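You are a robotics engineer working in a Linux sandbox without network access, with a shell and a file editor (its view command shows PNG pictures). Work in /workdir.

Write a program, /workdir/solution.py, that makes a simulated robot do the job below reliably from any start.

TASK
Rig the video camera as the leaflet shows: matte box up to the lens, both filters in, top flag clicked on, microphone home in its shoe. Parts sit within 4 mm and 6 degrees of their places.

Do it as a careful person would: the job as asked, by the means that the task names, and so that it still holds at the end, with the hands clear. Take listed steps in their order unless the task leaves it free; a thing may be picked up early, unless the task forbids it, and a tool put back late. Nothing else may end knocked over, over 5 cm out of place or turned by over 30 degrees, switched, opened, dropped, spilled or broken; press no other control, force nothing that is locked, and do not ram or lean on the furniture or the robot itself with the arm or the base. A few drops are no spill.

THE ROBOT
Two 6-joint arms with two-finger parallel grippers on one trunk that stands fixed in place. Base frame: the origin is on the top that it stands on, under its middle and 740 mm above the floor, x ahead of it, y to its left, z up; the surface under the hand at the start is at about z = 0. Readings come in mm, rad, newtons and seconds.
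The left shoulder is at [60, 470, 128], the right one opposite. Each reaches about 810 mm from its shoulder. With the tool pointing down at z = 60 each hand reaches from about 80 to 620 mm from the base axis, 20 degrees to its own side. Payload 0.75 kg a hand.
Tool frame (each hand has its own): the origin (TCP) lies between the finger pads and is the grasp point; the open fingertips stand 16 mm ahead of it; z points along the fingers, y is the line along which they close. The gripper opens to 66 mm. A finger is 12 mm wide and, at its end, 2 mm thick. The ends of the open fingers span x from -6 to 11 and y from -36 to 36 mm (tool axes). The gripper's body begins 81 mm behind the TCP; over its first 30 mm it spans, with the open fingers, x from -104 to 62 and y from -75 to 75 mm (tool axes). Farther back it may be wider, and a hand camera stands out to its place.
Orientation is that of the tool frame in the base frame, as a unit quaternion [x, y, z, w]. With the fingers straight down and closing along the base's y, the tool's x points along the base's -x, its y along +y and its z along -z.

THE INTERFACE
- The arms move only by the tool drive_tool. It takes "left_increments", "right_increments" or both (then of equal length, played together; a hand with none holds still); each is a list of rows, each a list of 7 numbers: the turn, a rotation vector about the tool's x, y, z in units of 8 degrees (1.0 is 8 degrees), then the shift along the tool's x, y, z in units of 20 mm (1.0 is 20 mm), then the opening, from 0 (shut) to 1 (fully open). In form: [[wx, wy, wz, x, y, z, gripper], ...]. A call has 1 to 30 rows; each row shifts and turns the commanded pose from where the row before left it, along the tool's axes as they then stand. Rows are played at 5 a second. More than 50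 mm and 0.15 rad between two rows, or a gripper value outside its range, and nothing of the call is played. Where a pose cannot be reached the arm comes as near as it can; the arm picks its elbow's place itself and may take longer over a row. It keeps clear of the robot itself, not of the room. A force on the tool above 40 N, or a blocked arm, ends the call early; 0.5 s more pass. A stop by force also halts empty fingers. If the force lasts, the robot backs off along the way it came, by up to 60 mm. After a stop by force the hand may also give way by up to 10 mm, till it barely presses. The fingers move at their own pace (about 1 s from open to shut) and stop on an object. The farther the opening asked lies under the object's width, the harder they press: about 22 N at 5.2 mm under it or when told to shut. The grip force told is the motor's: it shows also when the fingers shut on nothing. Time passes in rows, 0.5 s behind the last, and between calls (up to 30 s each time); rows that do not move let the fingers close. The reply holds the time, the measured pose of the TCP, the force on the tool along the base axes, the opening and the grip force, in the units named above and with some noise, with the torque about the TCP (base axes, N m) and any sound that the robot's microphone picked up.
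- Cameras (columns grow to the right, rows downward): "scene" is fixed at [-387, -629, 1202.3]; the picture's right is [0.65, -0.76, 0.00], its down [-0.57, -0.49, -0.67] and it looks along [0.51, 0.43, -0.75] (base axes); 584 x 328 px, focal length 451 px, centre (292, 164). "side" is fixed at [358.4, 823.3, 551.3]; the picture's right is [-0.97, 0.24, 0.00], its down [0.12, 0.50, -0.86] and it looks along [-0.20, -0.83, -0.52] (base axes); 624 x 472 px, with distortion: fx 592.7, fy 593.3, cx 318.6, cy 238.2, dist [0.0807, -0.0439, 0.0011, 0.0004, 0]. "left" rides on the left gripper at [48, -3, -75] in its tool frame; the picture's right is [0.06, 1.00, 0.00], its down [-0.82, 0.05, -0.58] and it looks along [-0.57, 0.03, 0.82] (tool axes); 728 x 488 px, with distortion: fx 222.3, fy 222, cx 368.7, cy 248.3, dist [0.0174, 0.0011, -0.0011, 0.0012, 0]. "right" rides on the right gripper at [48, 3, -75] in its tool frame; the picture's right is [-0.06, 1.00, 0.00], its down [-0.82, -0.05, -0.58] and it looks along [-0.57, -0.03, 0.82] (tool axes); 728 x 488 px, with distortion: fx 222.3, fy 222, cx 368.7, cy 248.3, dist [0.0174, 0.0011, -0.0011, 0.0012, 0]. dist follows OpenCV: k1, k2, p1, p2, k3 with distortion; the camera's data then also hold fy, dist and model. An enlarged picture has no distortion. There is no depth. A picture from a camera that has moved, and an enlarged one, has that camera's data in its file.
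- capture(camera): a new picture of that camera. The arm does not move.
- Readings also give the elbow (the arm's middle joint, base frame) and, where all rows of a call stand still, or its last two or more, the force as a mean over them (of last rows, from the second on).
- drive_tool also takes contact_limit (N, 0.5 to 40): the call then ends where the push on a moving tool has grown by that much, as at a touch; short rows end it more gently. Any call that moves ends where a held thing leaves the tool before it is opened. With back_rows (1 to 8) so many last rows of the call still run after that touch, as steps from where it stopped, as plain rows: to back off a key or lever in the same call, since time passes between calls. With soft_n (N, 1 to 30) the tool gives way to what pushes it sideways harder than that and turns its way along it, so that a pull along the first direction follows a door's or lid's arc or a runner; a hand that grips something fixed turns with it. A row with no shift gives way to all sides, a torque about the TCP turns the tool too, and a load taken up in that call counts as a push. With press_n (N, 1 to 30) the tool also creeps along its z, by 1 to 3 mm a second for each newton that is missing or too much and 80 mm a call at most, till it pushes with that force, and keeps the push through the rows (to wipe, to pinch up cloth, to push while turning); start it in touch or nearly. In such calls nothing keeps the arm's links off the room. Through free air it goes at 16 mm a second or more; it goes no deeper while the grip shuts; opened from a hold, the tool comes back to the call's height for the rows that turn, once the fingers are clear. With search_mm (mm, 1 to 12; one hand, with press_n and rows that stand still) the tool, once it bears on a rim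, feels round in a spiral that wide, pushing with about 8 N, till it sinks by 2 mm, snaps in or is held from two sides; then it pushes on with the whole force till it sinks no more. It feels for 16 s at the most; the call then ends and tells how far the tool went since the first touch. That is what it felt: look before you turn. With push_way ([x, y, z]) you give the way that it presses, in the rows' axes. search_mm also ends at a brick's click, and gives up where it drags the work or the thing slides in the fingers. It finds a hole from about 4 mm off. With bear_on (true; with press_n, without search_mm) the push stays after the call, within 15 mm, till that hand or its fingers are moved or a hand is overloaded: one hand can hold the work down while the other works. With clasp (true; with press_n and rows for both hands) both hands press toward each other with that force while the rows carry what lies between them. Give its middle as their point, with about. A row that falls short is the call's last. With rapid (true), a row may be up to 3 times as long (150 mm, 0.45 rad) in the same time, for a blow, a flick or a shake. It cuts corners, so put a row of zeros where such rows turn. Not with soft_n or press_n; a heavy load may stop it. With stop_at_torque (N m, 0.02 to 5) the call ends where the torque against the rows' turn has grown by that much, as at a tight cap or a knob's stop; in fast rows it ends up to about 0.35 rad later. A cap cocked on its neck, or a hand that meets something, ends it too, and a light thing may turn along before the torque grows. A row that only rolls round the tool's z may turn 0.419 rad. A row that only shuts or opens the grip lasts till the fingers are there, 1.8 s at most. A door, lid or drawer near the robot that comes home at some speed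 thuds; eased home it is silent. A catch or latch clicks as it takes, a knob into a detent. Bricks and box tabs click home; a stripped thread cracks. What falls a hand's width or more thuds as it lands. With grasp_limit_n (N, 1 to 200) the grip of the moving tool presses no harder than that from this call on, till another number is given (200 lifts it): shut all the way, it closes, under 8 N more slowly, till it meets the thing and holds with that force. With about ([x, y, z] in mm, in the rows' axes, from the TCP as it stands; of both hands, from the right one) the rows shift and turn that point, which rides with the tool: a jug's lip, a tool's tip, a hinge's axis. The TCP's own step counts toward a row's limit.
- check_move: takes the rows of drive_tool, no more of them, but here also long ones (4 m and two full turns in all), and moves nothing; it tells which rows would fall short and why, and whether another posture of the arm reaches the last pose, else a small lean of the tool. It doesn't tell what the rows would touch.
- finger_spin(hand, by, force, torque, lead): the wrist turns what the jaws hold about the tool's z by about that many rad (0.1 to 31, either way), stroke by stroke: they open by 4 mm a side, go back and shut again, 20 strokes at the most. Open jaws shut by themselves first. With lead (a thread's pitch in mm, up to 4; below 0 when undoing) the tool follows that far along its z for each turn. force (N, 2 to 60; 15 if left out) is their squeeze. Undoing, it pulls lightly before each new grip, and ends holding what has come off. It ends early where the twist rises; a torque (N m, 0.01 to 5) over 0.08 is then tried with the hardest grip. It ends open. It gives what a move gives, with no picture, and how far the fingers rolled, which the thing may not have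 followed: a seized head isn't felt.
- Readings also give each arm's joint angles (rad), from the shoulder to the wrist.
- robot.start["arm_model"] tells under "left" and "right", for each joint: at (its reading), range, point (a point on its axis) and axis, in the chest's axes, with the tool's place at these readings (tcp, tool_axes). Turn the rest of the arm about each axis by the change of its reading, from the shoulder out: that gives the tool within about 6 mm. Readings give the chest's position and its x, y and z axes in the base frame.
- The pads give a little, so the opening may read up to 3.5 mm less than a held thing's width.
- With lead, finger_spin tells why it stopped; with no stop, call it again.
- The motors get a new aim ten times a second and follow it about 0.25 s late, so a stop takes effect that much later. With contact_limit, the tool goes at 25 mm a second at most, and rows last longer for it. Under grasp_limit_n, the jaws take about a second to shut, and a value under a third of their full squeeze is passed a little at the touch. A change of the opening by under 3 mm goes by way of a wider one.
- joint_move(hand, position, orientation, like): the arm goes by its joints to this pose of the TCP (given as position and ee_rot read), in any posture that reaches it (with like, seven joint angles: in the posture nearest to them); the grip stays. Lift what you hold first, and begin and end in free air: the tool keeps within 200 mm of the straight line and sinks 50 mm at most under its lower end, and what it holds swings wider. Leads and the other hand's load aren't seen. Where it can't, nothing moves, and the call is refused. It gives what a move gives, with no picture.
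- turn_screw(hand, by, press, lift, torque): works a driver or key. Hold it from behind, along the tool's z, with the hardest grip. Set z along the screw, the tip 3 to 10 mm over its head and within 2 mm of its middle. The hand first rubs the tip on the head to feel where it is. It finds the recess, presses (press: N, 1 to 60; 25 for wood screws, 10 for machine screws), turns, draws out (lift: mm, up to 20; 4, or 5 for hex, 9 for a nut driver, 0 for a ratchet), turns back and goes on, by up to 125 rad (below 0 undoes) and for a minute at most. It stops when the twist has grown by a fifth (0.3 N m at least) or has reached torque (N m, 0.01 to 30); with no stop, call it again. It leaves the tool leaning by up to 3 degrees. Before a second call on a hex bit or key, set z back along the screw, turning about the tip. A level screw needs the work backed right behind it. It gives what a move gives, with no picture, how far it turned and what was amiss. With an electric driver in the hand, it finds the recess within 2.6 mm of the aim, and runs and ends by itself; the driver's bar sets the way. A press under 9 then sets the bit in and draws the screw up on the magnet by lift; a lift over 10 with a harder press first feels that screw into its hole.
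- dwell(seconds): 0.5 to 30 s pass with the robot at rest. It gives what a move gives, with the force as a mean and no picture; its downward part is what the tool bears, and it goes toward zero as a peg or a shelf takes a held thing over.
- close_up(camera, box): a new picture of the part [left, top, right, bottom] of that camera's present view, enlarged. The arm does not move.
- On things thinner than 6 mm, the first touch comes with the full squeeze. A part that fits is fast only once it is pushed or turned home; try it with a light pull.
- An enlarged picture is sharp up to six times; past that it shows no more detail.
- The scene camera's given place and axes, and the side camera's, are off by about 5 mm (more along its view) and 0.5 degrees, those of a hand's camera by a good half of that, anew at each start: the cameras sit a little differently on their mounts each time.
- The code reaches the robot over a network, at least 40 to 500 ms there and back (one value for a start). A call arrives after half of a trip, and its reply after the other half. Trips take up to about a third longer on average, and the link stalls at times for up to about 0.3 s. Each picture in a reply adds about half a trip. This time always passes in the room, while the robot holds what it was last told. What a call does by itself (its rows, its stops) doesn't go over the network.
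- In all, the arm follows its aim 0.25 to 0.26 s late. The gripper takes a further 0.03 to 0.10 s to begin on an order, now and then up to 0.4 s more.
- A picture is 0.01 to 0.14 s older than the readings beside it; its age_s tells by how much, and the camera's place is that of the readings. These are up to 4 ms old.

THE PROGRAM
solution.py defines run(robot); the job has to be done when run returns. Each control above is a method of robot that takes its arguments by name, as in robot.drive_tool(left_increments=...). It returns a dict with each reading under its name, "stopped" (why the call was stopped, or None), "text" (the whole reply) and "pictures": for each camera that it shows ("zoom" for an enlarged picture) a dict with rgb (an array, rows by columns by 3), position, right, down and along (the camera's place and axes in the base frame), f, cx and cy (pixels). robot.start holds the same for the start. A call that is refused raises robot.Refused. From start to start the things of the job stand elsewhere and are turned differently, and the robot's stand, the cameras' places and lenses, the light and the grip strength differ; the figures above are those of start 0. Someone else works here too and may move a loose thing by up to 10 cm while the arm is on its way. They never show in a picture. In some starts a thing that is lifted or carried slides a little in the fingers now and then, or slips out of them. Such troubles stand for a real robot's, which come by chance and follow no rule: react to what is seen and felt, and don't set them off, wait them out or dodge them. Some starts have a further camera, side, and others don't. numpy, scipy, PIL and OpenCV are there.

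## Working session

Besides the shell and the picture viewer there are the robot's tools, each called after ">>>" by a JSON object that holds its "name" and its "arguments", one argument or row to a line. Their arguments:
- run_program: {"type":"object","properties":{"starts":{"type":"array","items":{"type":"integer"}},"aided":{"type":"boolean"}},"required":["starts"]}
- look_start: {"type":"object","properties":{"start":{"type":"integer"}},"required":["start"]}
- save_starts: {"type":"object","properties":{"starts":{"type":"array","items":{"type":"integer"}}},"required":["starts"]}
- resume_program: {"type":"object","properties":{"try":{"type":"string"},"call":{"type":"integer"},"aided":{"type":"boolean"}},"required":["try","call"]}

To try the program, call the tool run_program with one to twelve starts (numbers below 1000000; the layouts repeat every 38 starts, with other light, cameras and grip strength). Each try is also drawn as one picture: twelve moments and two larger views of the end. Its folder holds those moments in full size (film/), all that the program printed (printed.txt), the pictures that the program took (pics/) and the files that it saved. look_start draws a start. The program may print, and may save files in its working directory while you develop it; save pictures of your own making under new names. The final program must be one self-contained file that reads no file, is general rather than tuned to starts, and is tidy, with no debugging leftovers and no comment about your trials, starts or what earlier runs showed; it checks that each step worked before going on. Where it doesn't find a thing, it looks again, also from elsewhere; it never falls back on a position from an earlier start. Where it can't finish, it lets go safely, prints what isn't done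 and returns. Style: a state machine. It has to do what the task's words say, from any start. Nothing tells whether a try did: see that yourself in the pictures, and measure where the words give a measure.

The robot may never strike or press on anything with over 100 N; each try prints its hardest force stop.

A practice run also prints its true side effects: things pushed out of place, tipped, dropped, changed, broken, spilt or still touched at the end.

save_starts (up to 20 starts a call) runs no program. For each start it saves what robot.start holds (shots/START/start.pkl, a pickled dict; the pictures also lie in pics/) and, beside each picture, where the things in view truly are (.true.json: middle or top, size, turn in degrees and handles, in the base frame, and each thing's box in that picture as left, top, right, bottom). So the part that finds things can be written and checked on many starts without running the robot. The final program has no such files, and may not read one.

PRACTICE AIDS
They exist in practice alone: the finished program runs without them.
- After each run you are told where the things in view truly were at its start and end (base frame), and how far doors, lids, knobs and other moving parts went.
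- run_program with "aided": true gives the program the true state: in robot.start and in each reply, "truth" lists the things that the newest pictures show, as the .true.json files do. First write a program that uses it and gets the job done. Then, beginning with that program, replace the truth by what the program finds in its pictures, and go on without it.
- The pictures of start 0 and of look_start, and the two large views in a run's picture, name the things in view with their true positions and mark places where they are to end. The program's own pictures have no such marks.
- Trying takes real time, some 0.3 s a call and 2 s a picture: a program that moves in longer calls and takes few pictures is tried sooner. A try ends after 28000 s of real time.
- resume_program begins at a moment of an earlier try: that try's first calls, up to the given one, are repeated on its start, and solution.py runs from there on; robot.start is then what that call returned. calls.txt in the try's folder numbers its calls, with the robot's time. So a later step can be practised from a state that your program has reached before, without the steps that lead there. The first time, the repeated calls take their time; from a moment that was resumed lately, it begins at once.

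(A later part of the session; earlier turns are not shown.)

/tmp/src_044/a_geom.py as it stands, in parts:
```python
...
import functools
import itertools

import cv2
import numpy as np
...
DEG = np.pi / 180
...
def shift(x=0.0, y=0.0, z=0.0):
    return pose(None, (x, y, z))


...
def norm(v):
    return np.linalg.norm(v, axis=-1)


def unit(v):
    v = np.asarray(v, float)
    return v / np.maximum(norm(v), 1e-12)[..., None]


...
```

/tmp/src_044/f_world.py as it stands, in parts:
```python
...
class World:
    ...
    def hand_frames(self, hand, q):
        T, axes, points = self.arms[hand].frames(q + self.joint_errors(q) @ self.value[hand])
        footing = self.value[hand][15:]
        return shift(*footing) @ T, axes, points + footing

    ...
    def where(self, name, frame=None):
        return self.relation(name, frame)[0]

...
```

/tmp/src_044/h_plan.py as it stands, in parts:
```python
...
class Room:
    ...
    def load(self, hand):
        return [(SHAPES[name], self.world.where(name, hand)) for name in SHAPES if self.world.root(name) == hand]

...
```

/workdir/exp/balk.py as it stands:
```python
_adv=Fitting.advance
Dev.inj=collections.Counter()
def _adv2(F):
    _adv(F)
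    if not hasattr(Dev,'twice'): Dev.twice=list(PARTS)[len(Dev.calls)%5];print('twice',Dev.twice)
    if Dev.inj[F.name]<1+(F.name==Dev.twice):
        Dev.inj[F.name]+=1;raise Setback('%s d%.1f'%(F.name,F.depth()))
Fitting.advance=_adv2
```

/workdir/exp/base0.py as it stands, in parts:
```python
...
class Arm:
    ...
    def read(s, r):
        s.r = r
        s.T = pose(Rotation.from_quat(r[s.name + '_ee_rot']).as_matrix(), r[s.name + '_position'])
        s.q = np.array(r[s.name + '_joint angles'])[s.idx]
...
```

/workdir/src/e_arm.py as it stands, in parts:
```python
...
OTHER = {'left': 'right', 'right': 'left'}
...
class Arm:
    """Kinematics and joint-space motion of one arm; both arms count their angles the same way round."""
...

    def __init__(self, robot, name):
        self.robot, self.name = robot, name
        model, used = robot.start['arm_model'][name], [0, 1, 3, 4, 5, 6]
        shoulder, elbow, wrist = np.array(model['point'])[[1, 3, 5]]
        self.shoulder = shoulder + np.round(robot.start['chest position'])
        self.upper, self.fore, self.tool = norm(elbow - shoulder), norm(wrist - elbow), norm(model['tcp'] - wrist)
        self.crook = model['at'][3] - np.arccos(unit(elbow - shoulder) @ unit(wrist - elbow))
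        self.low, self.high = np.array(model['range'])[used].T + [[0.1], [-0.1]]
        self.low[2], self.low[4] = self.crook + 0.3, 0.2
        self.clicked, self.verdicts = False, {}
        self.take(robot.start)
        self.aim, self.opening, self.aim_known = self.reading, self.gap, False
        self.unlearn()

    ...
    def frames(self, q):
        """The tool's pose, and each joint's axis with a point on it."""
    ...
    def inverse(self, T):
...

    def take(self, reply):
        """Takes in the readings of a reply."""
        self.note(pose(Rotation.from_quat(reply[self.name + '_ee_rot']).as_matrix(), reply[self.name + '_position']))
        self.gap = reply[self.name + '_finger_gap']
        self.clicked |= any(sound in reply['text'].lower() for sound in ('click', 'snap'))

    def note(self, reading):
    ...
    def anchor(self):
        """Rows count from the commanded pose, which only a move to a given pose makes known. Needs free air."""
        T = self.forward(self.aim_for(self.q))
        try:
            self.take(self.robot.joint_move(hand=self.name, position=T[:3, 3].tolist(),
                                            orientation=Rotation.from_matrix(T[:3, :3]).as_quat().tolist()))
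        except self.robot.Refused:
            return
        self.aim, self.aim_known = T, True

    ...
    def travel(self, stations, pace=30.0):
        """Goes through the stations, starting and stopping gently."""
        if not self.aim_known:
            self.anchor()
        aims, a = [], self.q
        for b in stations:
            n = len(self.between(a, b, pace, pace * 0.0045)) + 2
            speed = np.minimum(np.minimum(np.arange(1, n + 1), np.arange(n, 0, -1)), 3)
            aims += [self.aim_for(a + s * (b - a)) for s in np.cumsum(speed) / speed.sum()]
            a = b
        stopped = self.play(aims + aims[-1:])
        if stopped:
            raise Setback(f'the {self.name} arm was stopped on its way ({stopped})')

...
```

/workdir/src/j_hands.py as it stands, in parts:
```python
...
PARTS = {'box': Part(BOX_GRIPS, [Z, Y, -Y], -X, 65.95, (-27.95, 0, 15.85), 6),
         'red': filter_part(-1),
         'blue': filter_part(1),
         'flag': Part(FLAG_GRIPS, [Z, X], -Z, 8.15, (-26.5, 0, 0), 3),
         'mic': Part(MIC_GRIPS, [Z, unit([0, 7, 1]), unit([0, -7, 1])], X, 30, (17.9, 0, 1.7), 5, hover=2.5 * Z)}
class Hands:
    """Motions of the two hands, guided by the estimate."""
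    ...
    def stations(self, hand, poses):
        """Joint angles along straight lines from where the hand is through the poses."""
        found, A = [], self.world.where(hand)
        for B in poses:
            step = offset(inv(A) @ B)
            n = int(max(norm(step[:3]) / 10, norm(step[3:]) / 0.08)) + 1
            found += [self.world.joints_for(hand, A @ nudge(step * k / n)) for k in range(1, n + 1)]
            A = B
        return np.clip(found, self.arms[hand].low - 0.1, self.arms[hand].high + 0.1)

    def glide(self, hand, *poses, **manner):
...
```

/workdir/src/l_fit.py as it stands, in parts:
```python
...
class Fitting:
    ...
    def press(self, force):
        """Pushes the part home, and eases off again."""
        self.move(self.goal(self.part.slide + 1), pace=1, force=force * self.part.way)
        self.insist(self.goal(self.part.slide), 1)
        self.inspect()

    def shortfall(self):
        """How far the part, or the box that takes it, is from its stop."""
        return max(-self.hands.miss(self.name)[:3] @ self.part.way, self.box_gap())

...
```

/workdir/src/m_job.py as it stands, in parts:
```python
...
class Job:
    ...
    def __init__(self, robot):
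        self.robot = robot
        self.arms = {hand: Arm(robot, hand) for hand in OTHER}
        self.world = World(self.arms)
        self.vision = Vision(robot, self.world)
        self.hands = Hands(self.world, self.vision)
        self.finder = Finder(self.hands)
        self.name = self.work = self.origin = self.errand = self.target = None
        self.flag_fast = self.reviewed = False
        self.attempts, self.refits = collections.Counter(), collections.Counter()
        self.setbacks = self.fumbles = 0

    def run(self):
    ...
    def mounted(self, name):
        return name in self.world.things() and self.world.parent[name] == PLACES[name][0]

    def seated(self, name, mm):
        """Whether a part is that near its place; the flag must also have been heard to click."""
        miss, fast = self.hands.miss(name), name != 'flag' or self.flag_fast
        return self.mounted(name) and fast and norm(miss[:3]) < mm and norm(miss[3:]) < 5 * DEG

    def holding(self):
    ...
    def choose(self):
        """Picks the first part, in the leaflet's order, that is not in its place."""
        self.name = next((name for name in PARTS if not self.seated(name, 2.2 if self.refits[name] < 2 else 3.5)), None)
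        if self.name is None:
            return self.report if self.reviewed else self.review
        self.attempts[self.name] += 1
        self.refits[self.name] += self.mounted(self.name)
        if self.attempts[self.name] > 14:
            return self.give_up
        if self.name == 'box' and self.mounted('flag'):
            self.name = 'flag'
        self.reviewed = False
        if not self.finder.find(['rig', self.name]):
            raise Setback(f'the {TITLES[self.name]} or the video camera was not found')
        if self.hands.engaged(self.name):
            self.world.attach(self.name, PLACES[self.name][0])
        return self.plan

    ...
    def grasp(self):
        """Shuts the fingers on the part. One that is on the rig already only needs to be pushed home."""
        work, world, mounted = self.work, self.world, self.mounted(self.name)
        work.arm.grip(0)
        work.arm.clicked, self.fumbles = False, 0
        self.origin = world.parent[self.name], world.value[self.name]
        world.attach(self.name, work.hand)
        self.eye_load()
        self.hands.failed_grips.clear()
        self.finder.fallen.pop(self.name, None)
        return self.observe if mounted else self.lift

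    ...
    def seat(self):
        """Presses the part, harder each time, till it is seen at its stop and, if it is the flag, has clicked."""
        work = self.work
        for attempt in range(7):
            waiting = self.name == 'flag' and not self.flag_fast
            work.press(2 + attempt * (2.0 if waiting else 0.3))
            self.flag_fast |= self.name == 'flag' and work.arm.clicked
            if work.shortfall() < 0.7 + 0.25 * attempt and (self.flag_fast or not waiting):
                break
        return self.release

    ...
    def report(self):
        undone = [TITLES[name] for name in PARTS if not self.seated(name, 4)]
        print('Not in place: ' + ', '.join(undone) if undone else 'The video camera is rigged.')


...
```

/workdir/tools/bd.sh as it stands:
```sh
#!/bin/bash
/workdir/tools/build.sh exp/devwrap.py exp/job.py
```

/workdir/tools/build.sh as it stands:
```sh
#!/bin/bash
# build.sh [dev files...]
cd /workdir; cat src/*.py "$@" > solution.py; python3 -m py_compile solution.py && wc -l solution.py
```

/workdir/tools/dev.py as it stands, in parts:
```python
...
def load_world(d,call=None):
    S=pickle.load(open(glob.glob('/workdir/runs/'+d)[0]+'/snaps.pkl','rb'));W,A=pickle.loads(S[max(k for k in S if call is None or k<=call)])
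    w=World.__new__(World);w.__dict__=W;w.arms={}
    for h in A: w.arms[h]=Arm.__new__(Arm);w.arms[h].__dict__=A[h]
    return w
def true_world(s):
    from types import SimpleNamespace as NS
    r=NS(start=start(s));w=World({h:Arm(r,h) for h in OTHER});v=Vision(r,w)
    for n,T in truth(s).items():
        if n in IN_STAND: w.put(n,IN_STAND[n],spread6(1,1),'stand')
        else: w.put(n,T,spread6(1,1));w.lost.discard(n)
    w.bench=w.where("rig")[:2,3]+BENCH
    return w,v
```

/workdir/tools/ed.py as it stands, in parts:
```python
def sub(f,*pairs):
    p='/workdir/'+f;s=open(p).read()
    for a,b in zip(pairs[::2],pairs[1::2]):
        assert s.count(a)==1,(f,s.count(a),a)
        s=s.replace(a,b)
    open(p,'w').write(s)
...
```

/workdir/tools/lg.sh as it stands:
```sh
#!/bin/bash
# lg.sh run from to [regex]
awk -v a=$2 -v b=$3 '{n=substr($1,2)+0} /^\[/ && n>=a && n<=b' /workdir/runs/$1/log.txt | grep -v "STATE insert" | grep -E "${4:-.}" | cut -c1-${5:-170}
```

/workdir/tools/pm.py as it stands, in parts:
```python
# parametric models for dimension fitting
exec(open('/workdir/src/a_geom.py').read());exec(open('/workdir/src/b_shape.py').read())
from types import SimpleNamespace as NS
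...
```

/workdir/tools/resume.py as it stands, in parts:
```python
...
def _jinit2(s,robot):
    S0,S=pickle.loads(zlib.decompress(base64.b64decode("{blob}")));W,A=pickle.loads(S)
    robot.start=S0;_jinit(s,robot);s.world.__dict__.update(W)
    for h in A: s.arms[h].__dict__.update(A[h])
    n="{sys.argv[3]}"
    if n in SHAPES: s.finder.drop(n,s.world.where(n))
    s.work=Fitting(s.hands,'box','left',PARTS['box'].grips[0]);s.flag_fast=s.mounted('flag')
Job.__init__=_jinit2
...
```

```bash
cd /workdir && cat > /tmp/e4.py <<'EOF'
from ed import *
sub('src/a_geom.py','import itertools\n','import itertools\nimport re\n')
sub('src/e_arm.py','''    def __init__(self, robot, name):
        self.robot, self.name = robot, name
''','''    def __init__(self, robot, name, sounds):
        self.robot, self.name, self.sounds = robot, name, sounds
''','''        self.clicked, self.verdicts = False, {}
''','''        self.verdicts = {}
''','''        """Takes in the readings of a reply."""''','''        """Takes in the readings of a reply, and any sounds of a catch."""''',
'''        self.clicked |= any(sound in reply['text'].lower() for sound in ('click', 'snap'))
''','''        self.sounds += re.findall(r'\\b(?:click|snap|pop)', reply['text'].lower())
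''','''        """Rows count from the commanded pose, which only a move to a given pose makes known. Needs free air."""''',
'''        """Rows count from the commanded pose, which drifts; a move to a given pose makes it known. Needs free air."""''',
'''        if not self.aim_known:
            self.anchor()
''','''        self.anchor()
''','''    def take(self, reply):''','''    def within_range(self, q):
        """The nearest posture that the joints allow. An arm that is too straight draws its wrist in."""
        if q[2] < self.low[2] - 0.1:
            T, _, points = self.frames(q)
            wrist = points[3] - self.shoulder
            q = self.inverse(shift(*(0.995 * (self.upper + self.fore) * unit(wrist) - wrist)) @ T)
        return np.clip(q, self.low - 0.1, self.high + 0.1)

    def take(self, reply):''')
sub('src/j_hands.py','''        return np.clip(found, self.arms[hand].low - 0.1, self.arms[hand].high + 0.1)
''','''        return np.array([self.arms[hand].within_range(q) for q in found])
''')
sub('src/m_job.py','''        self.robot = robot
        self.arms = {hand: Arm(robot, hand) for hand in OTHER}
''','''        self.robot, self.sounds = robot, []
        self.arms = {hand: Arm(robot, hand, self.sounds) for hand in OTHER}
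''','''        self.flag_fast = self.reviewed = False
''','''        self.reviewed = False
''','''        """Whether a part is that near its place; the flag must also have been heard to click."""
        miss, fast = self.hands.miss(name), name != 'flag' or self.flag_fast
        return self.mounted(name) and fast and norm(miss[:3]) < mm and norm(miss[3:]) < 5 * DEG
''','''        """Whether a part is on the rig and that near its place."""
        miss = self.hands.miss(name)
        return self.mounted(name) and norm(miss[:3]) < mm and norm(miss[3:]) < 5 * DEG

    def fast(self, name):
        """Whether a part has no catch, or its catch was last heard to take and not to let go."""
        return name != 'flag' or self.sounds[-1:] in (['click'], ['snap'])

    def due(self, name):
        """Whether a part needs work; less is asked of one that has been pushed home again and again."""
        refits = self.refits[name]
        return not (self.seated(name, 2.2 if refits < 2 else 3.5) and (self.fast(name) or refits > 3))
''','''        self.name = next((name for name in PARTS if not self.seated(name, 2.2 if self.refits[name] < 2 else 3.5)), None)
''','''        self.name = next(filter(self.due, PARTS), None)
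''','''        work.arm.clicked, self.fumbles = False, 0
''','''        self.fumbles = 0
''','''            waiting = self.name == 'flag' and not self.flag_fast
            work.press(2 + attempt * (2.0 if waiting else 0.3))
            self.flag_fast |= self.name == 'flag' and work.arm.clicked
            if work.shortfall() < 0.7 + 0.25 * attempt and (self.flag_fast or not waiting):
''','''            work.press(2 + attempt * (0.3 if self.fast(self.name) else 2.0))
            if work.shortfall() < 0.7 + 0.25 * attempt and self.fast(self.name):
''','''if not self.seated(name, 4)]''','''if not (self.seated(name, 4) and self.fast(name))]''')
EOF
PYTHONPATH=tools python3 /tmp/e4.py; sed -i 's/Arm(r,h)/Arm(r,h,[])/' tools/dev.py; sed -i "s/;s.flag_fast=s.mounted('flag')/;s.sounds=s.arms['left'].sounds=s.arms['right'].sounds=['snap']*s.mounted('flag')/" tools/resume.py
python3 - <<'EOF'
exec(open('tools/dev.py').read())
for run,c in(('047_start179',204),('047_start162',180),('044_start209',772)):
    w=load_world(run,c);H=Hands(w,None);T=w.where('left');print(run,T[:3,3],T[:3,2],w.arms['left'].q)
    for q in H.stations('left',[shift(z=40)@T]): B=w.hand_frames('left',q)[0];print('   ',B[:3,3],B[:3,2],q)
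EOF
tools/build.sh exp/devwrap.py exp/job.py exp/balk.py
```

```text
047_start179 [291.45 -79.79 276.71] [ 0.03 -0.53 -0.85] [-1.11  0.58  0.64 -0.21  1.39 -2.68]
    [291.45 -79.79 284.71] [ 0.03 -0.53 -0.85] [-1.11  0.61  0.57 -0.21  1.44 -2.69]
    [291.45 -79.79 292.71] [ 0.03 -0.53 -0.85] [-1.11  0.64  0.48 -0.21  1.5  -2.7 ]
    [290.89 -78.71 299.92] [ 0.03 -0.53 -0.85] [-1.11  0.67  0.4  -0.21  1.55 -2.72]
    [289.18 -75.41 305.42] [ 0.03 -0.53 -0.85] [-1.11  0.66  0.4  -0.21  1.56 -2.72]
    [287.49 -72.09 310.66] [ 0.03 -0.53 -0.85] [-1.11  0.65  0.4  -0.21  1.57 -2.72]
047_start162 [ 239.72 -140.03  280.09] [ 0.04 -0.67 -0.74] [-1.23  0.62  0.64 -0.2   1.19  0.35]
    [ 239.72 -140.02  290.08] [ 0.04 -0.67 -0.74] [-1.23  0.65  0.56 -0.19  1.25  0.34]
    [ 239.72 -140.02  300.08] [ 0.04 -0.67 -0.74] [-1.23  0.69  0.44 -0.19  1.32  0.32]
    [ 238.72 -136.92  307.98] [ 0.04 -0.67 -0.74] [-1.23  0.7   0.4  -0.18  1.35  0.31]
    [ 237.18 -132.65  314.89] [ 0.04 -0.67 -0.74] [-1.23  0.69  0.4  -0.18  1.37  0.31]
044_start209 [324.57  75.44 184.45] [-0.05  0.33 -0.94] [-1.03  0.72  0.66  0.15  2.08  0.69]
    [324.57  75.44 192.45] [-0.05  0.33 -0.94] [-1.03  0.73  0.61  0.16  2.12  0.7 ]
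    [324.57  75.44 200.45] [-0.05  0.33 -0.94] [-1.03  0.75  0.54  0.16  2.16  0.7 ]
    [326.24  73.17 207.58] [-0.04  0.32 -0.95] [-1.03  0.78  0.47  0.17  2.2   0.71]
    [331.12  66.79 212.62] [-0.02  0.29 -0.96] [-1.03  0.8   0.4   0.17  2.2   0.72]
    [330.71  67.79 218.44] [-0.01  0.28 -0.96] [-1.03  0.79  0.4   0.17  2.2   0.72]
2533 solution.py
```

>>> {"name": "run_program", "arguments": {
  "starts": [209,162,179,176]
}}

```text
start 209: the program ran to its end; ended at 1355 s after 742 calls; force stops 0; side effects: none; picture: runs/049_start209/film.png
truly, at the start (base frame, mm): matte box middle [368.0, -227.0, 75.0], turned -23.0 degrees; red filter middle [499.0, 191.0, 61.0], turned -105.0 degrees; blue filter middle [511.0, 238.0, 61.0], turned -105.0 degrees; orange microphone middle [105.0, 313.0, 22.0], turned -135.0 degrees; top flag middle [335.0, -458.0, 8.0], turned 92.0 degrees; video camera middle [318.0, -30.0, 88.0], turned -90.0 degrees; leaflet middle [564.0, -239.0, 133.0], turned -100.0 degrees; filter stand middle [505.0, 214.0, 15.0], turned -105.0 degrees
truly, at the end (base frame, mm): matte box middle [318.0, -117.0, 97.0], turned -90.0 degrees; red filter middle [318.0, -98.0, 136.0], turned -90.0 degrees; blue filter middle [318.0, -111.0, 136.0], turned -90.0 degrees; orange microphone middle [318.0, 34.0, 190.0], turned -90.0 degrees; top flag middle [318.0, -161.0, 172.0], turned -90.0 degrees; leaflet middle [564.0, -239.0, 133.0], turned -100.0 degrees; filter stand middle [502.0, 218.0, 15.0], turned -105.0 degrees; video camera middle [318.0, -30.0, 88.0], turned -90.0 degrees
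twice flag
insert: box d4.6
insert: red d6.5
insert: blue d8.7
insert: flag d-3.1
insert: flag d-2.6
  [488] +Z0(161,-162,8) ? r42 lean0 >fit
insert: mic d-3.2
The video camera is rigged.
box b0 -0.0>-0.1; red b0 1.3>1.9; blue b0 2.2>2.1; RELOC; flag b0 1.2>3.8; flag b0 0.3>0.5; mic b3 0.5>0.8

start 162: the program ran to its end; ended at 1494 s after 720 calls; force stops 0; side effects: none; picture: runs/049_start162/film.png
truly, at the start (base frame, mm): matte box middle [227.0, -352.0, 75.0], turned 13.0 degrees; red filter middle [397.0, 148.0, 61.0], turned -54.0 degrees; blue filter middle [369.0, 187.0, 61.0], turned -54.0 degrees; orange microphone middle [270.0, 287.0, 22.0], turned -177.0 degrees; top flag middle [19.0, -290.0, 8.0], turned -147.0 degrees; video camera middle [268.0, -80.0, 88.0], turned -90.0 degrees; filter stand middle [383.0, 167.0, 15.0], turned -54.0 degrees; leaflet middle [530.0, -322.0, 133.0], turned -87.0 degrees
truly, at the end (base frame, mm): matte box middle [268.0, -167.0, 97.0], turned -90.0 degrees; red filter middle [268.0, -148.0, 136.0], turned -90.0 degrees; blue filter middle [268.0, -161.0, 136.0], turned -90.0 degrees; orange microphone middle [268.0, -17.0, 190.0], turned -90.0 degrees; top flag middle [268.0, -211.0, 172.0], turned -90.0 degrees; leaflet middle [530.0, -322.0, 133.0], turned -87.0 degrees; filter stand middle [380.0, 168.0, 15.0], turned -55.0 degrees; video camera middle [268.0, -80.0, 88.0], turned -90.0 degrees
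twice box
insert: box d2.6
insert: box d4.5
  [146] +Z0(279,-340,76) ? r56 lean0 >fit
carry: the left arm was stopped on its way (stopped in row 5 (left hand): the held thing left the tool; the commanded pose is now the measured one)
  [266] -X3(441,74,6) ? l26 lean11 >set_down-X0(180,160,4)
  [287] -X0(180,161,4) ? l26 lean30 >fit
insert: red d6.4
insert: blue d7.1
insert: flag d2.0
insert: mic d-3.7
The video camera is rigged.
box b0 0.5>0.5; red b0 -0.5>0.8; blue b0 0.8>1.8; flag b0 -0.2>0.1; mic b0 0.1>0.3

start 179: the program ran to its end; ended at 1051 s after 659 calls; force stops 0; side effects: none; picture: runs/049_start179/film.png
truly, at the start (base frame, mm): matte box middle [306.0, -266.0, 75.0], turned -72.0 degrees; red filter middle [343.0, 164.0, 61.0], turned -68.0 degrees; blue filter middle [325.0, 208.0, 61.0], turned -68.0 degrees; orange microphone middle [464.0, 103.0, 22.0], turned -149.0 degrees; top flag middle [74.0, -255.0, 8.0], turned 177.0 degrees; video camera middle [318.0, -30.0, 88.0], turned -90.0 degrees; filter stand middle [334.0, 186.0, 15.0], turned -68.0 degrees; leaflet middle [600.0, -169.0, 133.0], turned -90.0 degrees
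truly, at the end (base frame, mm): matte box middle [318.0, -118.0, 97.0], turned -90.0 degrees; red filter middle [318.0, -99.0, 136.0], turned -90.0 degrees; blue filter middle [318.0, -111.0, 136.0], turned -90.0 degrees; orange microphone middle [318.0, 33.0, 190.0], turned -90.0 degrees; top flag middle [318.0, -161.0, 172.0], turned -90.0 degrees; filter stand middle [330.0, 188.0, 15.0], turned -68.0 degrees
twice box
insert: box d5.5
insert: box d4.7
  [142] +Z0(342,-300,76) ? r56 lean0 >fit
insert: red d5.9
insert: blue d3.3
insert: flag d2.9
insert: mic d-5.0
The video camera is rigged.
box b0 0.1>0.3; red b0 1.4>1.8; blue b0 0.1>0.3; flag b0 -0.6>1.0; mic b1 1.0>1.1

start 176: the program ran to its end; ended at 1110 s after 621 calls; force stops 0; side effects: none; picture: runs/049_start176/film.png
truly, at the start (base frame, mm): matte box middle [371.0, -160.0, 75.0], turned 62.0 degrees; red filter middle [515.0, 289.0, 61.0], turned -105.0 degrees; blue filter middle [527.0, 336.0, 61.0], turned -105.0 degrees; orange microphone middle [473.0, 166.0, 22.0], turned 35.0 degrees; top flag middle [135.0, -320.0, 8.0], turned -179.0 degrees; video camera middle [318.0, 70.0, 88.0], turned -90.0 degrees; filter stand middle [521.0, 312.0, 15.0], turned -105.0 degrees
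truly, at the end (base frame, mm): matte box middle [318.0, -18.0, 97.0], turned -90.0 degrees; red filter middle [318.0, 2.0, 136.0], turned -90.0 degrees; blue filter middle [318.0, -11.0, 136.0], turned -90.0 degrees; orange microphone middle [318.0, 133.0, 190.0], turned -90.0 degrees; top flag middle [318.0, -61.0, 172.0], turned -90.0 degrees; video camera middle [318.0, 70.0, 88.0], turned -90.0 degrees; filter stand middle [522.0, 312.0, 15.0], turned -106.0 degrees
twice flag
insert: box d1.9
insert: red d4.8
insert: blue d6.6
insert: flag d4.4
insert: mic d5.3
The video camera is rigged.
box b0 0.4>0.3; red b0 0.5>1.3; blue b0 -0.5>0.5; RELOC; flag b0 -0.4>1.2; flag b0 -0.2>0.8; mic b1 0.9>1.2
```

```bash
cd /workdir && cat > tools/anch.py <<'EOF'
import pickle,glob,sys,numpy as np
for d in sorted(glob.glob('runs/'+sys.argv[1])):
    S0,calls,fits=pickle.load(open(d+'/log.pkl','rb'));last=S0;D=[]
    for k,(n,a,r) in enumerate(calls):
        if n=='joint_move':
            h=a['hand'];D.append((np.linalg.norm(np.subtract(r[h+'_position'],last[h+'_position'])),abs(np.subtract(r[h+'_joint angles'],last[h+'_joint angles'])).max(),abs(r[h+'_finger_gap']-last[h+'_finger_gap']),k+1,bool(r['stopped'])))
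        if 'left_position' in r: last=r
    D=np.array(D);print(d,len(D),np.median(D,0)[:3].round(2),D.max(0).round(2),D[D[:,0].argmax(),3])
EOF
python3 tools/anch.py '049*'; tools/lg.sh 049_start162 225 252 "STATE|REPLY|SETB|fit left red" 140 | head -20; tools/lg.sh 049_start209 600 742 "err.*|trim|SETBACK|STATE (obs|seat|carry|rel)|PLAN" 105 | awk '/observe mic/{f=1} f' | sed 's/|[^)]*)//g; s/grip.*//' | paste - -
```

```text
runs/049_start162 92 [0.39 0.   0.  ] [3.33e+00 1.00e-02 0.00e+00 7.19e+02 0.00e+00] 245.0
runs/049_start176 71 [0.42 0.   0.  ] [3.52e+00 1.00e-02 0.00e+00 6.20e+02 0.00e+00] 284.0
runs/049_start179 74 [0.44 0.   0.  ] [6.04e+00 2.00e-02 0.00e+00 6.58e+02 0.00e+00] 267.0
runs/049_start209 80 [0.56 0.   0.  ] [6.52e+00 2.00e-02 0.00e+00 7.41e+02 0.00e+00] 192.0
[226 440s]   fit left red q0.95 n255 s3 (1.0 0.3 -0.2 | 0.2 0.6 0.0) 
[228 445s]   fit left red q0.94 n232 s1 (0.2 0.1 -0.2 | 0.0 0.3 0.0) 
[230 450s]   fit left red q0.92 n232 s0 (0.3 0.1 0.2 | -0.1 0.2 0.1) 
[231 453s] STATE grasp red
[233 454s]   fit left red q0.93 n210 s0 (0.8 -1.0 0.2 | 0.2 0.1 0.1) 
[233 454s] STATE lift red left gap 25.00 (-0.1 -0.0 -0.4 | 0.4 -0.5 -0.2)
[235 460s]   fit left red q0.93 n447 s40 (1.4 -0.3 -14.0 | -0.3 -0.4 -1.0) 
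[235 460s]   fit left red q0.93 n447 s5 (1.4 -0.3 -14.1 | -0.3 -0.4 -1.0) WIDE
[235 460s] STATE carry red left gap 25.00 (-9.4 -0.1 -10.8 | -0.5 -0.1 -0.7)
[238 466s] REPLY stopped in row 5 (left hand): the held thing left the tool; the commanded pose is now the measured one ['stopped in row 5 (
[238 466s] SETBACK the left arm was stopped on its way (stopped in row 5 (left hand): the held thing left the tool; the commanded pose is no
[238 466s] STATE recover red left gap 0.00 (-9.4 -0.1 -10.8 | -0.5 -0.1 -0.7)
[248 496s] STATE survey red
[619 1109s] STATE observe mic left gap 21.50 (12.8 0.1 -10.7 	[623 1118s]  err d-17.2 (-47.2 0.5 17.1  
[626 1124s]  err d-7.0 (-37.0 -1.4 0.5  	[630 1132s]  trim (-3.5 -1.4 -2.0  4 (-0.7 -0.1 -0.4 
[634 1140s]  err d0.2 (-29.8 -0.3 0.8  	[637 1144s]  err d-5.2 (-35.2 -2.1 0.9  
[642 1154s]  trim (-1.7 -2.1 -1.6  5 (0.3 0.4 -0.1 	[642 1154s] SETBACK mic d-3.2
[647 1166s] STATE carry mic left gap 21.50 (12.6 -0.4 -10.9 	[656 1174s] STATE observe mic left gap 21.50 (12.7 -0.4 -11.0 
[660 1183s]  err d-17.4 (-47.4 0.3 18.2  	[663 1189s]  err d-5.3 (-35.3 -1.8 2.1  
[664 1192s]  trim (-1.8 -1.8 -0.4  1 (-0.1 -0.2 0.1 	[668 1200s]  err d0.9 (-29.1 -0.3 0.2  
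[671 1203s]  err d-4.2 (-34.2 -0.7 1.1  	[675 1212s]  trim (-0.7 -0.7 -1.4  4 (0.7 0.3 -0.2 
[679 1221s]  err d1.3 (-28.7 -1.6 0.2  	[684 1232s]  err d1.9 (-28.1 -1.3 0.5  
[687 1235s]  err d-1.6 (-31.6 -0.9 0.1  	[692 1246s]  err d1.0 (-29.0 -1.5 0.4  
[697 1257s]  err d2.3 (-27.7 -0.9 0.4  	[701 1267s]  err d3.1 (-26.9 -0.7 0.2  
[704 1270s]  err d-0.4 (-30.4 -1.6 -0.0  	[709 1283s]  err d1.5 (-28.5 -1.0 0.2  
[714 1295s]  err d3.2 (-26.8 -0.8 0.0  	[719 1308s]  err d6.8 (-23.2 -0.8 0.5  
[722 1312s]  err d15.9 (-14.1 -0.1 0.3  	[725 1316s]  err d28.9 (-1.1 -0.7 -0.0  
[725 1316s] STATE seat mic left gap 21.50 (12.6 -0.5 -11.0 	[729 1322s]  err d29.3 (-0.7 -0.6 0.1  
[729 1322s] STATE release mic left gap 21.50 (12.6 -0.5 -11.0 	[733 1329s]  err d29.2 (-0.8 -0.5 0.0  
```

```bash
cd /workdir && cp -r src /tmp/src_049 && tools/bd.sh
```

```text
2525 solution.py
```

>>> {"name": "run_program", "arguments": {
  "starts": [213,214,215,216,217,218,219,220,221,222,223,247]
}}

```text
start 213: the program ran to its end; ended at 676 s after 383 calls; force stops 0; side effects: none; picture: runs/050_start213/film.png
truly, at the start (base frame, mm): matte box middle [209.0, -60.0, 75.0], turned 5.0 degrees; red filter middle [411.0, 331.0, 61.0], turned -86.0 degrees; blue filter middle [407.0, 379.0, 61.0], turned -86.0 degrees; orange microphone middle [207.0, 235.0, 22.0], turned -105.0 degrees; top flag middle [209.0, -329.0, 8.0], turned 87.0 degrees; video camera middle [318.0, 70.0, 88.0], turned -90.0 degrees; filter stand middle [409.0, 355.0, 15.0], turned -86.0 degrees
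truly, at the end (base frame, mm): matte box middle [318.0, -17.0, 97.0], turned -90.0 degrees; red filter middle [319.0, 2.0, 136.0], turned -90.0 degrees; blue filter middle [318.0, -10.0, 136.0], turned -90.0 degrees; orange microphone middle [318.0, 133.0, 190.0], turned -90.0 degrees; top flag middle [318.0, -61.0, 172.0], turned -90.0 degrees; filter stand middle [410.0, 355.0, 15.0], turned -86.0 degrees; video camera middle [318.0, 70.0, 88.0], turned -90.0 degrees; leaflet middle [495.0, -94.0, 133.0], turned -89.0 degrees
The video camera is rigged.
box b0 0.5>0.5; red b0 -0.1>0.4; blue b0 -0.3>0.7; flag b0 -0.4>0.2; mic b0 0.2>0.5

start 214: the program ran to its end; ended at 917 s after 550 calls; force stops 0; side effects: none; picture: runs/050_start214/film.png
truly, at the start (base frame, mm): matte box middle [371.0, -160.0, 75.0], turned 62.0 degrees; red filter middle [515.0, 289.0, 61.0], turned -105.0 degrees; blue filter middle [527.0, 336.0, 61.0], turned -105.0 degrees; orange microphone middle [473.0, 166.0, 22.0], turned 35.0 degrees; top flag middle [135.0, -320.0, 8.0], turned -179.0 degrees; video camera middle [318.0, 70.0, 88.0], turned -90.0 degrees; leaflet middle [587.0, -121.0, 133.0], turned -94.0 degrees; filter stand middle [521.0, 312.0, 15.0], turned -105.0 degrees
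truly, at the end (base frame, mm): matte box middle [318.0, -18.0, 97.0], turned -91.0 degrees; red filter middle [318.0, 1.0, 136.0], turned -91.0 degrees; blue filter middle [318.0, -12.0, 136.0], turned -91.0 degrees; orange microphone middle [318.0, 133.0, 190.0], turned -90.0 degrees; top flag middle [318.0, -62.0, 172.0], turned -90.0 degrees; video camera middle [318.0, 70.0, 88.0], turned -90.0 degrees; filter stand middle [523.0, 312.0, 15.0], turned -106.0 degrees
carry: the right arm was stopped on its way (stopped in row 8 (right hand): the held thing left the tool; the commanded pose is now the measured one)
  [77] +Z0(373,-167,75) ? r56 lean0 >fit
The video camera is rigged.
box b0 0.1>0.9; red b0 1.0>1.2; blue b0 0.2>0.6; flag b2 2.7>2.4; flag b0 2.3>0.4; mic b0 0.4>2.0

start 215: the program ran to its end; ended at 663 s after 398 calls; force stops 0; side effects: none; picture: runs/050_start215/film.png
truly, at the start (base frame, mm): matte box middle [178.0, -156.0, 75.0], turned -15.0 degrees; red filter middle [501.0, 267.0, 61.0], turned -94.0 degrees; blue filter middle [504.0, 314.0, 61.0], turned -94.0 degrees; orange microphone middle [163.0, 233.0, 22.0], turned 21.0 degrees; top flag middle [325.0, -289.0, 8.0], turned -135.0 degrees; video camera middle [318.0, 70.0, 88.0], turned -90.0 degrees; filter stand middle [503.0, 290.0, 15.0], turned -94.0 degrees; leaflet middle [550.0, -33.0, 133.0], turned -82.0 degrees
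truly, at the end (base frame, mm): matte box middle [318.0, -17.0, 97.0], turned -90.0 degrees; red filter middle [318.0, 2.0, 136.0], turned -90.0 degrees; blue filter middle [318.0, -11.0, 136.0], turned -90.0 degrees; orange microphone middle [318.0, 133.0, 190.0], turned -90.0 degrees; top flag middle [318.0, -61.0, 172.0], turned -90.0 degrees; video camera middle [318.0, 70.0, 88.0], turned -90.0 degrees; filter stand middle [500.0, 291.0, 15.0], turned -95.0 degrees
The video camera is rigged.
box b0 0.0>0.2; red b0 -0.2>0.4; blue b0 0.4>2.0; flag b0 1.0>-0.1; mic b0 -0.1>0.5

start 216: the program ran to its end; ended at 980 s after 455 calls; force stops 0; side effects: none; picture: runs/050_start216/film.png
truly, at the start (base frame, mm): matte box middle [419.0, -146.0, 75.0], turned -97.0 degrees; red filter middle [279.0, 321.0, 61.0], turned -81.0 degrees; blue filter middle [272.0, 368.0, 61.0], turned -81.0 degrees; orange microphone middle [534.0, 412.0, 22.0], turned -166.0 degrees; top flag middle [202.0, -364.0, 8.0], turned -92.0 degrees; video camera middle [318.0, 70.0, 88.0], turned -90.0 degrees; filter stand middle [276.0, 344.0, 15.0], turned -81.0 degrees
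truly, at the end (base frame, mm): matte box middle [318.0, -17.0, 97.0], turned -90.0 degrees; red filter middle [318.0, 3.0, 136.0], turned -90.0 degrees; blue filter middle [318.0, -10.0, 136.0], turned -90.0 degrees; orange microphone middle [318.0, 133.0, 190.0], turned -90.0 degrees; top flag middle [318.0, -61.0, 172.0], turned -90.0 degrees; filter stand middle [275.0, 344.0, 15.0], turned -82.0 degrees; video camera middle [318.0, 70.0, 88.0], turned -90.0 degrees
lift: stopped in row 19 (right hand): the held thing left the tool; the commanded pose is now the measured one
  [291] +Z0(199,-359,7) ? r42 lean16 >fit
The video camera is rigged.
box b0 0.5>0.3; red b0 0.3>1.0; blue b0 0.3>1.3; flag b0 0.0>0.8; mic b0 0.8>2.2; flag b0 0.0>0.4

start 217: the program ran to its end; ended at 740 s after 392 calls; force stops 0; side effects: none; picture: runs/050_start217/film.png
truly, at the start (base frame, mm): matte box middle [306.0, -266.0, 75.0], turned -72.0 degrees; red filter middle [343.0, 164.0, 61.0], turned -68.0 degrees; blue filter middle [325.0, 208.0, 61.0], turned -68.0 degrees; orange microphone middle [464.0, 103.0, 22.0], turned -149.0 degrees; top flag middle [74.0, -255.0, 8.0], turned 177.0 degrees; video camera middle [318.0, -30.0, 88.0], turned -90.0 degrees; filter stand middle [334.0, 186.0, 15.0], turned -68.0 degrees; leaflet middle [600.0, -169.0, 133.0], turned -90.0 degrees
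truly, at the end (base frame, mm): matte box middle [318.0, -117.0, 97.0], turned -90.0 degrees; red filter middle [318.0, -98.0, 136.0], turned -90.0 degrees; blue filter middle [318.0, -111.0, 136.0], turned -90.0 degrees; orange microphone middle [318.0, 33.0, 190.0], turned -90.0 degrees; top flag middle [318.0, -161.0, 172.0], turned -90.0 degrees; filter stand middle [333.0, 187.0, 15.0], turned -68.0 degrees; video camera middle [318.0, -30.0, 88.0], turned -90.0 degrees
The video camera is rigged.
box b0 0.3>0.4; red b0 -0.2>0.0; blue b0 0.4>1.1; RELOC; flag b0 -0.4>0.3; mic b0 0.3>1.0

start 218: the program ran to its end; ended at 673 s after 396 calls; force stops 0; side effects: none; picture: runs/050_start218/film.png
truly, at the start (base frame, mm): matte box middle [269.0, -227.0, 75.0], turned 172.0 degrees; red filter middle [365.0, 165.0, 61.0], turned -108.0 degrees; blue filter middle [380.0, 211.0, 61.0], turned -108.0 degrees; orange microphone middle [229.0, 371.0, 22.0], turned 147.0 degrees; top flag middle [218.0, -433.0, 8.0], turned -151.0 degrees; video camera middle [318.0, -30.0, 88.0], turned -90.0 degrees; filter stand middle [373.0, 188.0, 15.0], turned -108.0 degrees; leaflet middle [511.0, -189.0, 133.0], turned -93.0 degrees
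truly, at the end (base frame, mm): matte box middle [318.0, -118.0, 97.0], turned -90.0 degrees; red filter middle [318.0, -98.0, 136.0], turned -90.0 degrees; blue filter middle [318.0, -110.0, 136.0], turned -90.0 degrees; orange microphone middle [318.0, 33.0, 190.0], turned -90.0 degrees; top flag middle [318.0, -161.0, 172.0], turned -90.0 degrees; filter stand middle [373.0, 187.0, 15.0], turned -108.0 degrees; leaflet middle [511.0, -189.0, 133.0], turned -93.0 degrees; video camera middle [318.0, -30.0, 88.0], turned -90.0 degrees
The video camera is rigged.
box b0 0.2>0.7; red b0 1.5>1.7; blue b0 0.9>0.4; flag b0 0.5>-0.0; mic b0 -0.0>1.1

start 219: the program ran to its end; ended at 781 s after 394 calls; force stops 0; side effects: none; picture: runs/050_start219/film.png
truly, at the start (base frame, mm): matte box middle [185.0, -374.0, 75.0], turned 66.0 degrees; red filter middle [304.0, 340.0, 61.0], turned -68.0 degrees; blue filter middle [286.0, 384.0, 61.0], turned -68.0 degrees; orange microphone middle [487.0, 221.0, 22.0], turned 4.0 degrees; top flag middle [330.0, -179.0, 8.0], turned 83.0 degrees; video camera middle [318.0, 70.0, 88.0], turned -90.0 degrees; filter stand middle [295.0, 362.0, 15.0], turned -68.0 degrees; leaflet middle [526.0, -241.0, 133.0], turned -89.0 degrees
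truly, at the end (base frame, mm): matte box middle [318.0, -17.0, 97.0], turned -90.0 degrees; red filter middle [318.0, 2.0, 136.0], turned -90.0 degrees; blue filter middle [318.0, -11.0, 136.0], turned -90.0 degrees; orange microphone middle [318.0, 133.0, 190.0], turned -90.0 degrees; top flag middle [318.0, -61.0, 172.0], turned -90.0 degrees; filter stand middle [294.0, 362.0, 15.0], turned -68.0 degrees; video camera middle [318.0, 70.0, 88.0], turned -90.0 degrees; leaflet middle [526.0, -241.0, 133.0], turned -89.0 degrees
The video camera is rigged.
box b0 0.1>0.2; red b0 -0.3>0.3; blue b0 -0.0>1.5; flag b0 -0.1>-0.5; mic b0 -0.5>0.6

start 220: the program ran to its end; ended at 663 s after 402 calls; force stops 0; side effects: none; picture: runs/050_start220/film.png
truly, at the start (base frame, mm): matte box middle [336.0, -70.0, 75.0], turned -32.0 degrees; red filter middle [392.0, 138.0, 61.0], turned -111.0 degrees; blue filter middle [409.0, 183.0, 61.0], turned -111.0 degrees; orange microphone middle [193.0, 181.0, 22.0], turned 45.0 degrees; top flag middle [263.0, -352.0, 8.0], turned -132.0 degrees; video camera middle [218.0, -30.0, 88.0], turned -90.0 degrees; filter stand middle [400.0, 161.0, 15.0], turned -111.0 degrees; leaflet middle [504.0, -217.0, 133.0], turned -89.0 degrees
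truly, at the end (base frame, mm): matte box middle [218.0, -117.0, 97.0], turned -90.0 degrees; red filter middle [218.0, -98.0, 136.0], turned -90.0 degrees; blue filter middle [218.0, -111.0, 136.0], turned -90.0 degrees; orange microphone middle [218.0, 33.0, 190.0], turned -91.0 degrees; top flag middle [218.0, -161.0, 172.0], turned -90.0 degrees; leaflet middle [504.0, -217.0, 133.0], turned -89.0 degrees; filter stand middle [400.0, 160.0, 15.0], turned -111.0 degrees; video camera middle [218.0, -30.0, 88.0], turned -90.0 degrees
The video camera is rigged.
box b0 0.4>0.5; red b0 0.8>1.8; blue b0 0.9>2.0; flag b0 0.1>0.4; RELOC; mic b0 0.4>0.3

start 221: the program ran to its end; ended at 3590 s after 1761 calls; force stops 0; side effects: none; picture: runs/050_start221/film.png
truly, at the start (base frame, mm): matte box middle [320.0, -158.0, 75.0], turned 173.0 degrees; red filter middle [494.0, 243.0, 61.0], turned -81.0 degrees; blue filter middle [486.0, 291.0, 61.0], turned -81.0 degrees; orange microphone middle [246.0, 381.0, 22.0], turned -89.0 degrees; top flag middle [122.0, -325.0, 8.0], turned -155.0 degrees; video camera middle [318.0, 70.0, 88.0], turned -90.0 degrees; filter stand middle [490.0, 267.0, 15.0], turned -81.0 degrees; leaflet middle [545.0, -55.0, 133.0], turned -79.0 degrees
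truly, at the end (base frame, mm): matte box middle [318.0, -18.0, 97.0], turned -90.0 degrees; red filter middle [318.0, 2.0, 136.0], turned -91.0 degrees; blue filter middle [318.0, -11.0, 136.0], turned -91.0 degrees; orange microphone middle [310.0, 136.0, 185.0], turned -86.0 degrees; top flag middle [318.0, -61.0, 172.0], turned -90.0 degrees; video camera middle [318.0, 70.0, 88.0], turned -90.0 degrees; filter stand middle [486.0, 268.0, 15.0], turned -81.0 degrees
lift: the microphone is no longer in the hand
  [384] +Z47(255,444,24) ? l23 lean37 >fit
insert: the microphone does not go in
insert: the microphone does not go in
  [784] +Z0(322,279,21) ? l23 lean0 >fit
insert: the microphone has turned in the fingers
insert: the microphone has turned in the fingers
Not in place: microphone
box b0 0.3>0.2; red b0 1.6>2.1; blue b0 -0.4>0.8; flag b0 0.2>1.2; mic b0 1.2>0.9; mic b0 0.9>0.7; mic b1 0.7>0.9; mic b1 1.0>0.8; mic b0 0.9>1.1; mic b0 1.1>0.9; mic b0 0.9>0.9; mic b0 0.9>0.8; mic b1 0.8>0.6; mic b0 0.7>0.8; mic b0 0.8>0.8; mic b2 0.8>0.8

start 222: the program ran to its end; ended at 1212 s after 534 calls; force stops 0; side effects: none; picture: runs/050_start222/film.png
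truly, at the start (base frame, mm): matte box middle [240.0, -225.0, 75.0], turned 118.0 degrees; red filter middle [440.0, 94.0, 61.0], turned -129.0 degrees; blue filter middle [470.0, 131.0, 61.0], turned -129.0 degrees; orange microphone middle [128.0, 136.0, 22.0], turned -125.0 degrees; top flag middle [321.0, -344.0, 8.0], turned -109.0 degrees; video camera middle [268.0, -30.0, 88.0], turned -90.0 degrees; leaflet middle [535.0, -268.0, 133.0], turned -98.0 degrees; filter stand middle [455.0, 113.0, 15.0], turned -129.0 degrees
truly, at the end (base frame, mm): matte box middle [268.0, -117.0, 97.0], turned -90.0 degrees; red filter middle [269.0, -97.0, 136.0], turned -90.0 degrees; blue filter middle [268.0, -110.0, 136.0], turned -90.0 degrees; orange microphone middle [268.0, 33.0, 190.0], turned -90.0 degrees; top flag middle [268.0, -161.0, 172.0], turned -90.0 degrees; leaflet middle [535.0, -268.0, 133.0], turned -98.0 degrees; video camera middle [268.0, -30.0, 88.0], turned -90.0 degrees
carry: the left arm was stopped on its way (stopped in row 9 (left hand): the held thing left the tool; the commanded pose is now the measured one)
  [366] -Z12(148,127,21) ? l23 lean36 >set_down-Y8(220,180,13)
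  [392] -Y10(223,172,25) ? l23 lean40 >fit
  [423] -X40(221,180,32) ? l23 lean31 >fit
  [442] -Z12(209,189,22) ? l23 lean35 >set_down+Y8(280,220,13)
  [464] +Y7(225,198,13) ? l23 lean26 >fit
The video camera is rigged.
box b0 0.6>0.5; red b0 0.3>0.2; blue b0 0.1>0.2; flag b0 -0.2>0.7; RELOC; RELOC; RELOC; mic b0 0.5>0.2

start 223: the program ran to its end; ended at 1660 s after 640 calls; force stops 0; side effects: none; picture: runs/050_start223/film.png
truly, at the start (base frame, mm): matte box middle [145.0, -162.0, 75.0], turned -142.0 degrees; red filter middle [500.0, 295.0, 61.0], turned -105.0 degrees; blue filter middle [512.0, 342.0, 61.0], turned -105.0 degrees; orange microphone middle [305.0, 261.0, 22.0], turned -157.0 degrees; top flag middle [136.0, -325.0, 8.0], turned 112.0 degrees; video camera middle [318.0, 70.0, 88.0], turned -90.0 degrees; leaflet middle [523.0, 2.0, 133.0], turned -89.0 degrees; filter stand middle [506.0, 318.0, 15.0], turned -105.0 degrees
truly, at the end (base frame, mm): matte box middle [318.0, -17.0, 97.0], turned -90.0 degrees; red filter middle [319.0, 2.0, 136.0], turned -90.0 degrees; blue filter middle [319.0, -10.0, 136.0], turned -90.0 degrees; orange microphone middle [305.0, 261.0, 22.0], turned -157.0 degrees; top flag middle [140.0, -244.0, 3.0], turned 107.0 degrees; video camera middle [318.0, 70.0, 88.0], turned -90.0 degrees; filter stand middle [507.0, 318.0, 15.0], turned -105.0 degrees
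carry: the right arm was stopped on its way (stopped in row 10 (right hand): the held thing left the tool; the commanded pose is now the measured one)
  [78] +Z0(189,-166,75) ? r56 lean0 >fit
  [344] +Z0(131,-327,8) ? r18 lean6 >set_down+Z0(220,-180,8)
  [365] +Z0(221,-182,8) ? r42 lean16 >fit
carry: the right arm was stopped on its way (stopped in row 9 (right hand): the held thing left the tool; the commanded pose is now the measured one)
  [406] -Z15(238,-72,2) ? r0 lean15 >drag-Z15(175,-135,2)
  [428] -Z15(177,-133,2) ? r0 lean0 >drag-Z15(114,-197,2)
  [450] -Z15(117,-194,2) ? r42 lean39 >set_down+X0(220,-180,49)
  [464] -Z15(116,-195,3) ? r42 lean39 >set_down+X0(220,-180,49)
  [479] -Z15(116,-195,3) ? r0 lean0 >drag-Z15(151,-278,3)
  [502] -Z15(151,-271,3) ? r42 lean39 >set_down+X0(220,-180,49)
  [516] -Z15(150,-272,3) ? r42 lean39 >set_down+X0(220,-180,49)
set_down: the right arm was stopped on its way (stopped in row 12 (right hand): the held thing left the tool; the commanded pose is now the measured one)
  [560] -Z15(56,-283,3) ? r42 lean39 >set_down+X0(280,-220,49)
  [574] -Z15(56,-283,3) ? r42 lean39 >set_down+X0(280,-220,49)
  [589] -Z15(56,-284,3) ? r0 lean0 >drag-Z15(139,-249,3)
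  [613] -Z15(135,-245,3) ? r42 lean39 >set_down+X0(280,-220,49)
  [627] -Z15(135,-245,3) ? r42 lean39 >set_down+X0(280,-220,49)
Not in place: top flag, microphone
box b0 0.2>0.2; red b0 1.7>2.3; box b0 0.4>0.4; blue b0 -0.7>0.2; RELOC; RELOC; RELOC; RELOC; RELOC; RELOC; RELOC

start 247: the program ran to its end; ended at 753 s after 451 calls; force stops 0; side effects: none; picture: runs/050_start247/film.png
truly, at the start (base frame, mm): matte box middle [368.0, -227.0, 75.0], turned -23.0 degrees; red filter middle [499.0, 191.0, 61.0], turned -105.0 degrees; blue filter middle [511.0, 237.0, 61.0], turned -105.0 degrees; orange microphone middle [105.0, 313.0, 22.0], turned -135.0 degrees; top flag middle [335.0, -458.0, 8.0], turned 92.0 degrees; video camera middle [318.0, -30.0, 88.0], turned -90.0 degrees; filter stand middle [505.0, 214.0, 15.0], turned -105.0 degrees; leaflet middle [564.0, -240.0, 133.0], turned -100.0 degrees
truly, at the end (base frame, mm): matte box middle [318.0, -117.0, 97.0], turned -90.0 degrees; red filter middle [318.0, -98.0, 136.0], turned -90.0 degrees; blue filter middle [318.0, -110.0, 136.0], turned -90.0 degrees; orange microphone middle [318.0, 33.0, 190.0], turned -90.0 degrees; top flag middle [318.0, -161.0, 172.0], turned -90.0 degrees; leaflet middle [564.0, -240.0, 133.0], turned -100.0 degrees; filter stand middle [504.0, 214.0, 15.0], turned -105.0 degrees
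lift: stopped in row 15 (right hand): the held thing left the tool; the commanded pose is now the measured one
  [69] +Z0(363,-241,75) ? r56 lean0 >fit
The video camera is rigged.
box b0 0.3>0.1; red b0 -0.9>0.6; blue b0 0.2>0.8; flag b0 -0.8>0.3; mic b0 0.3>0.3
```

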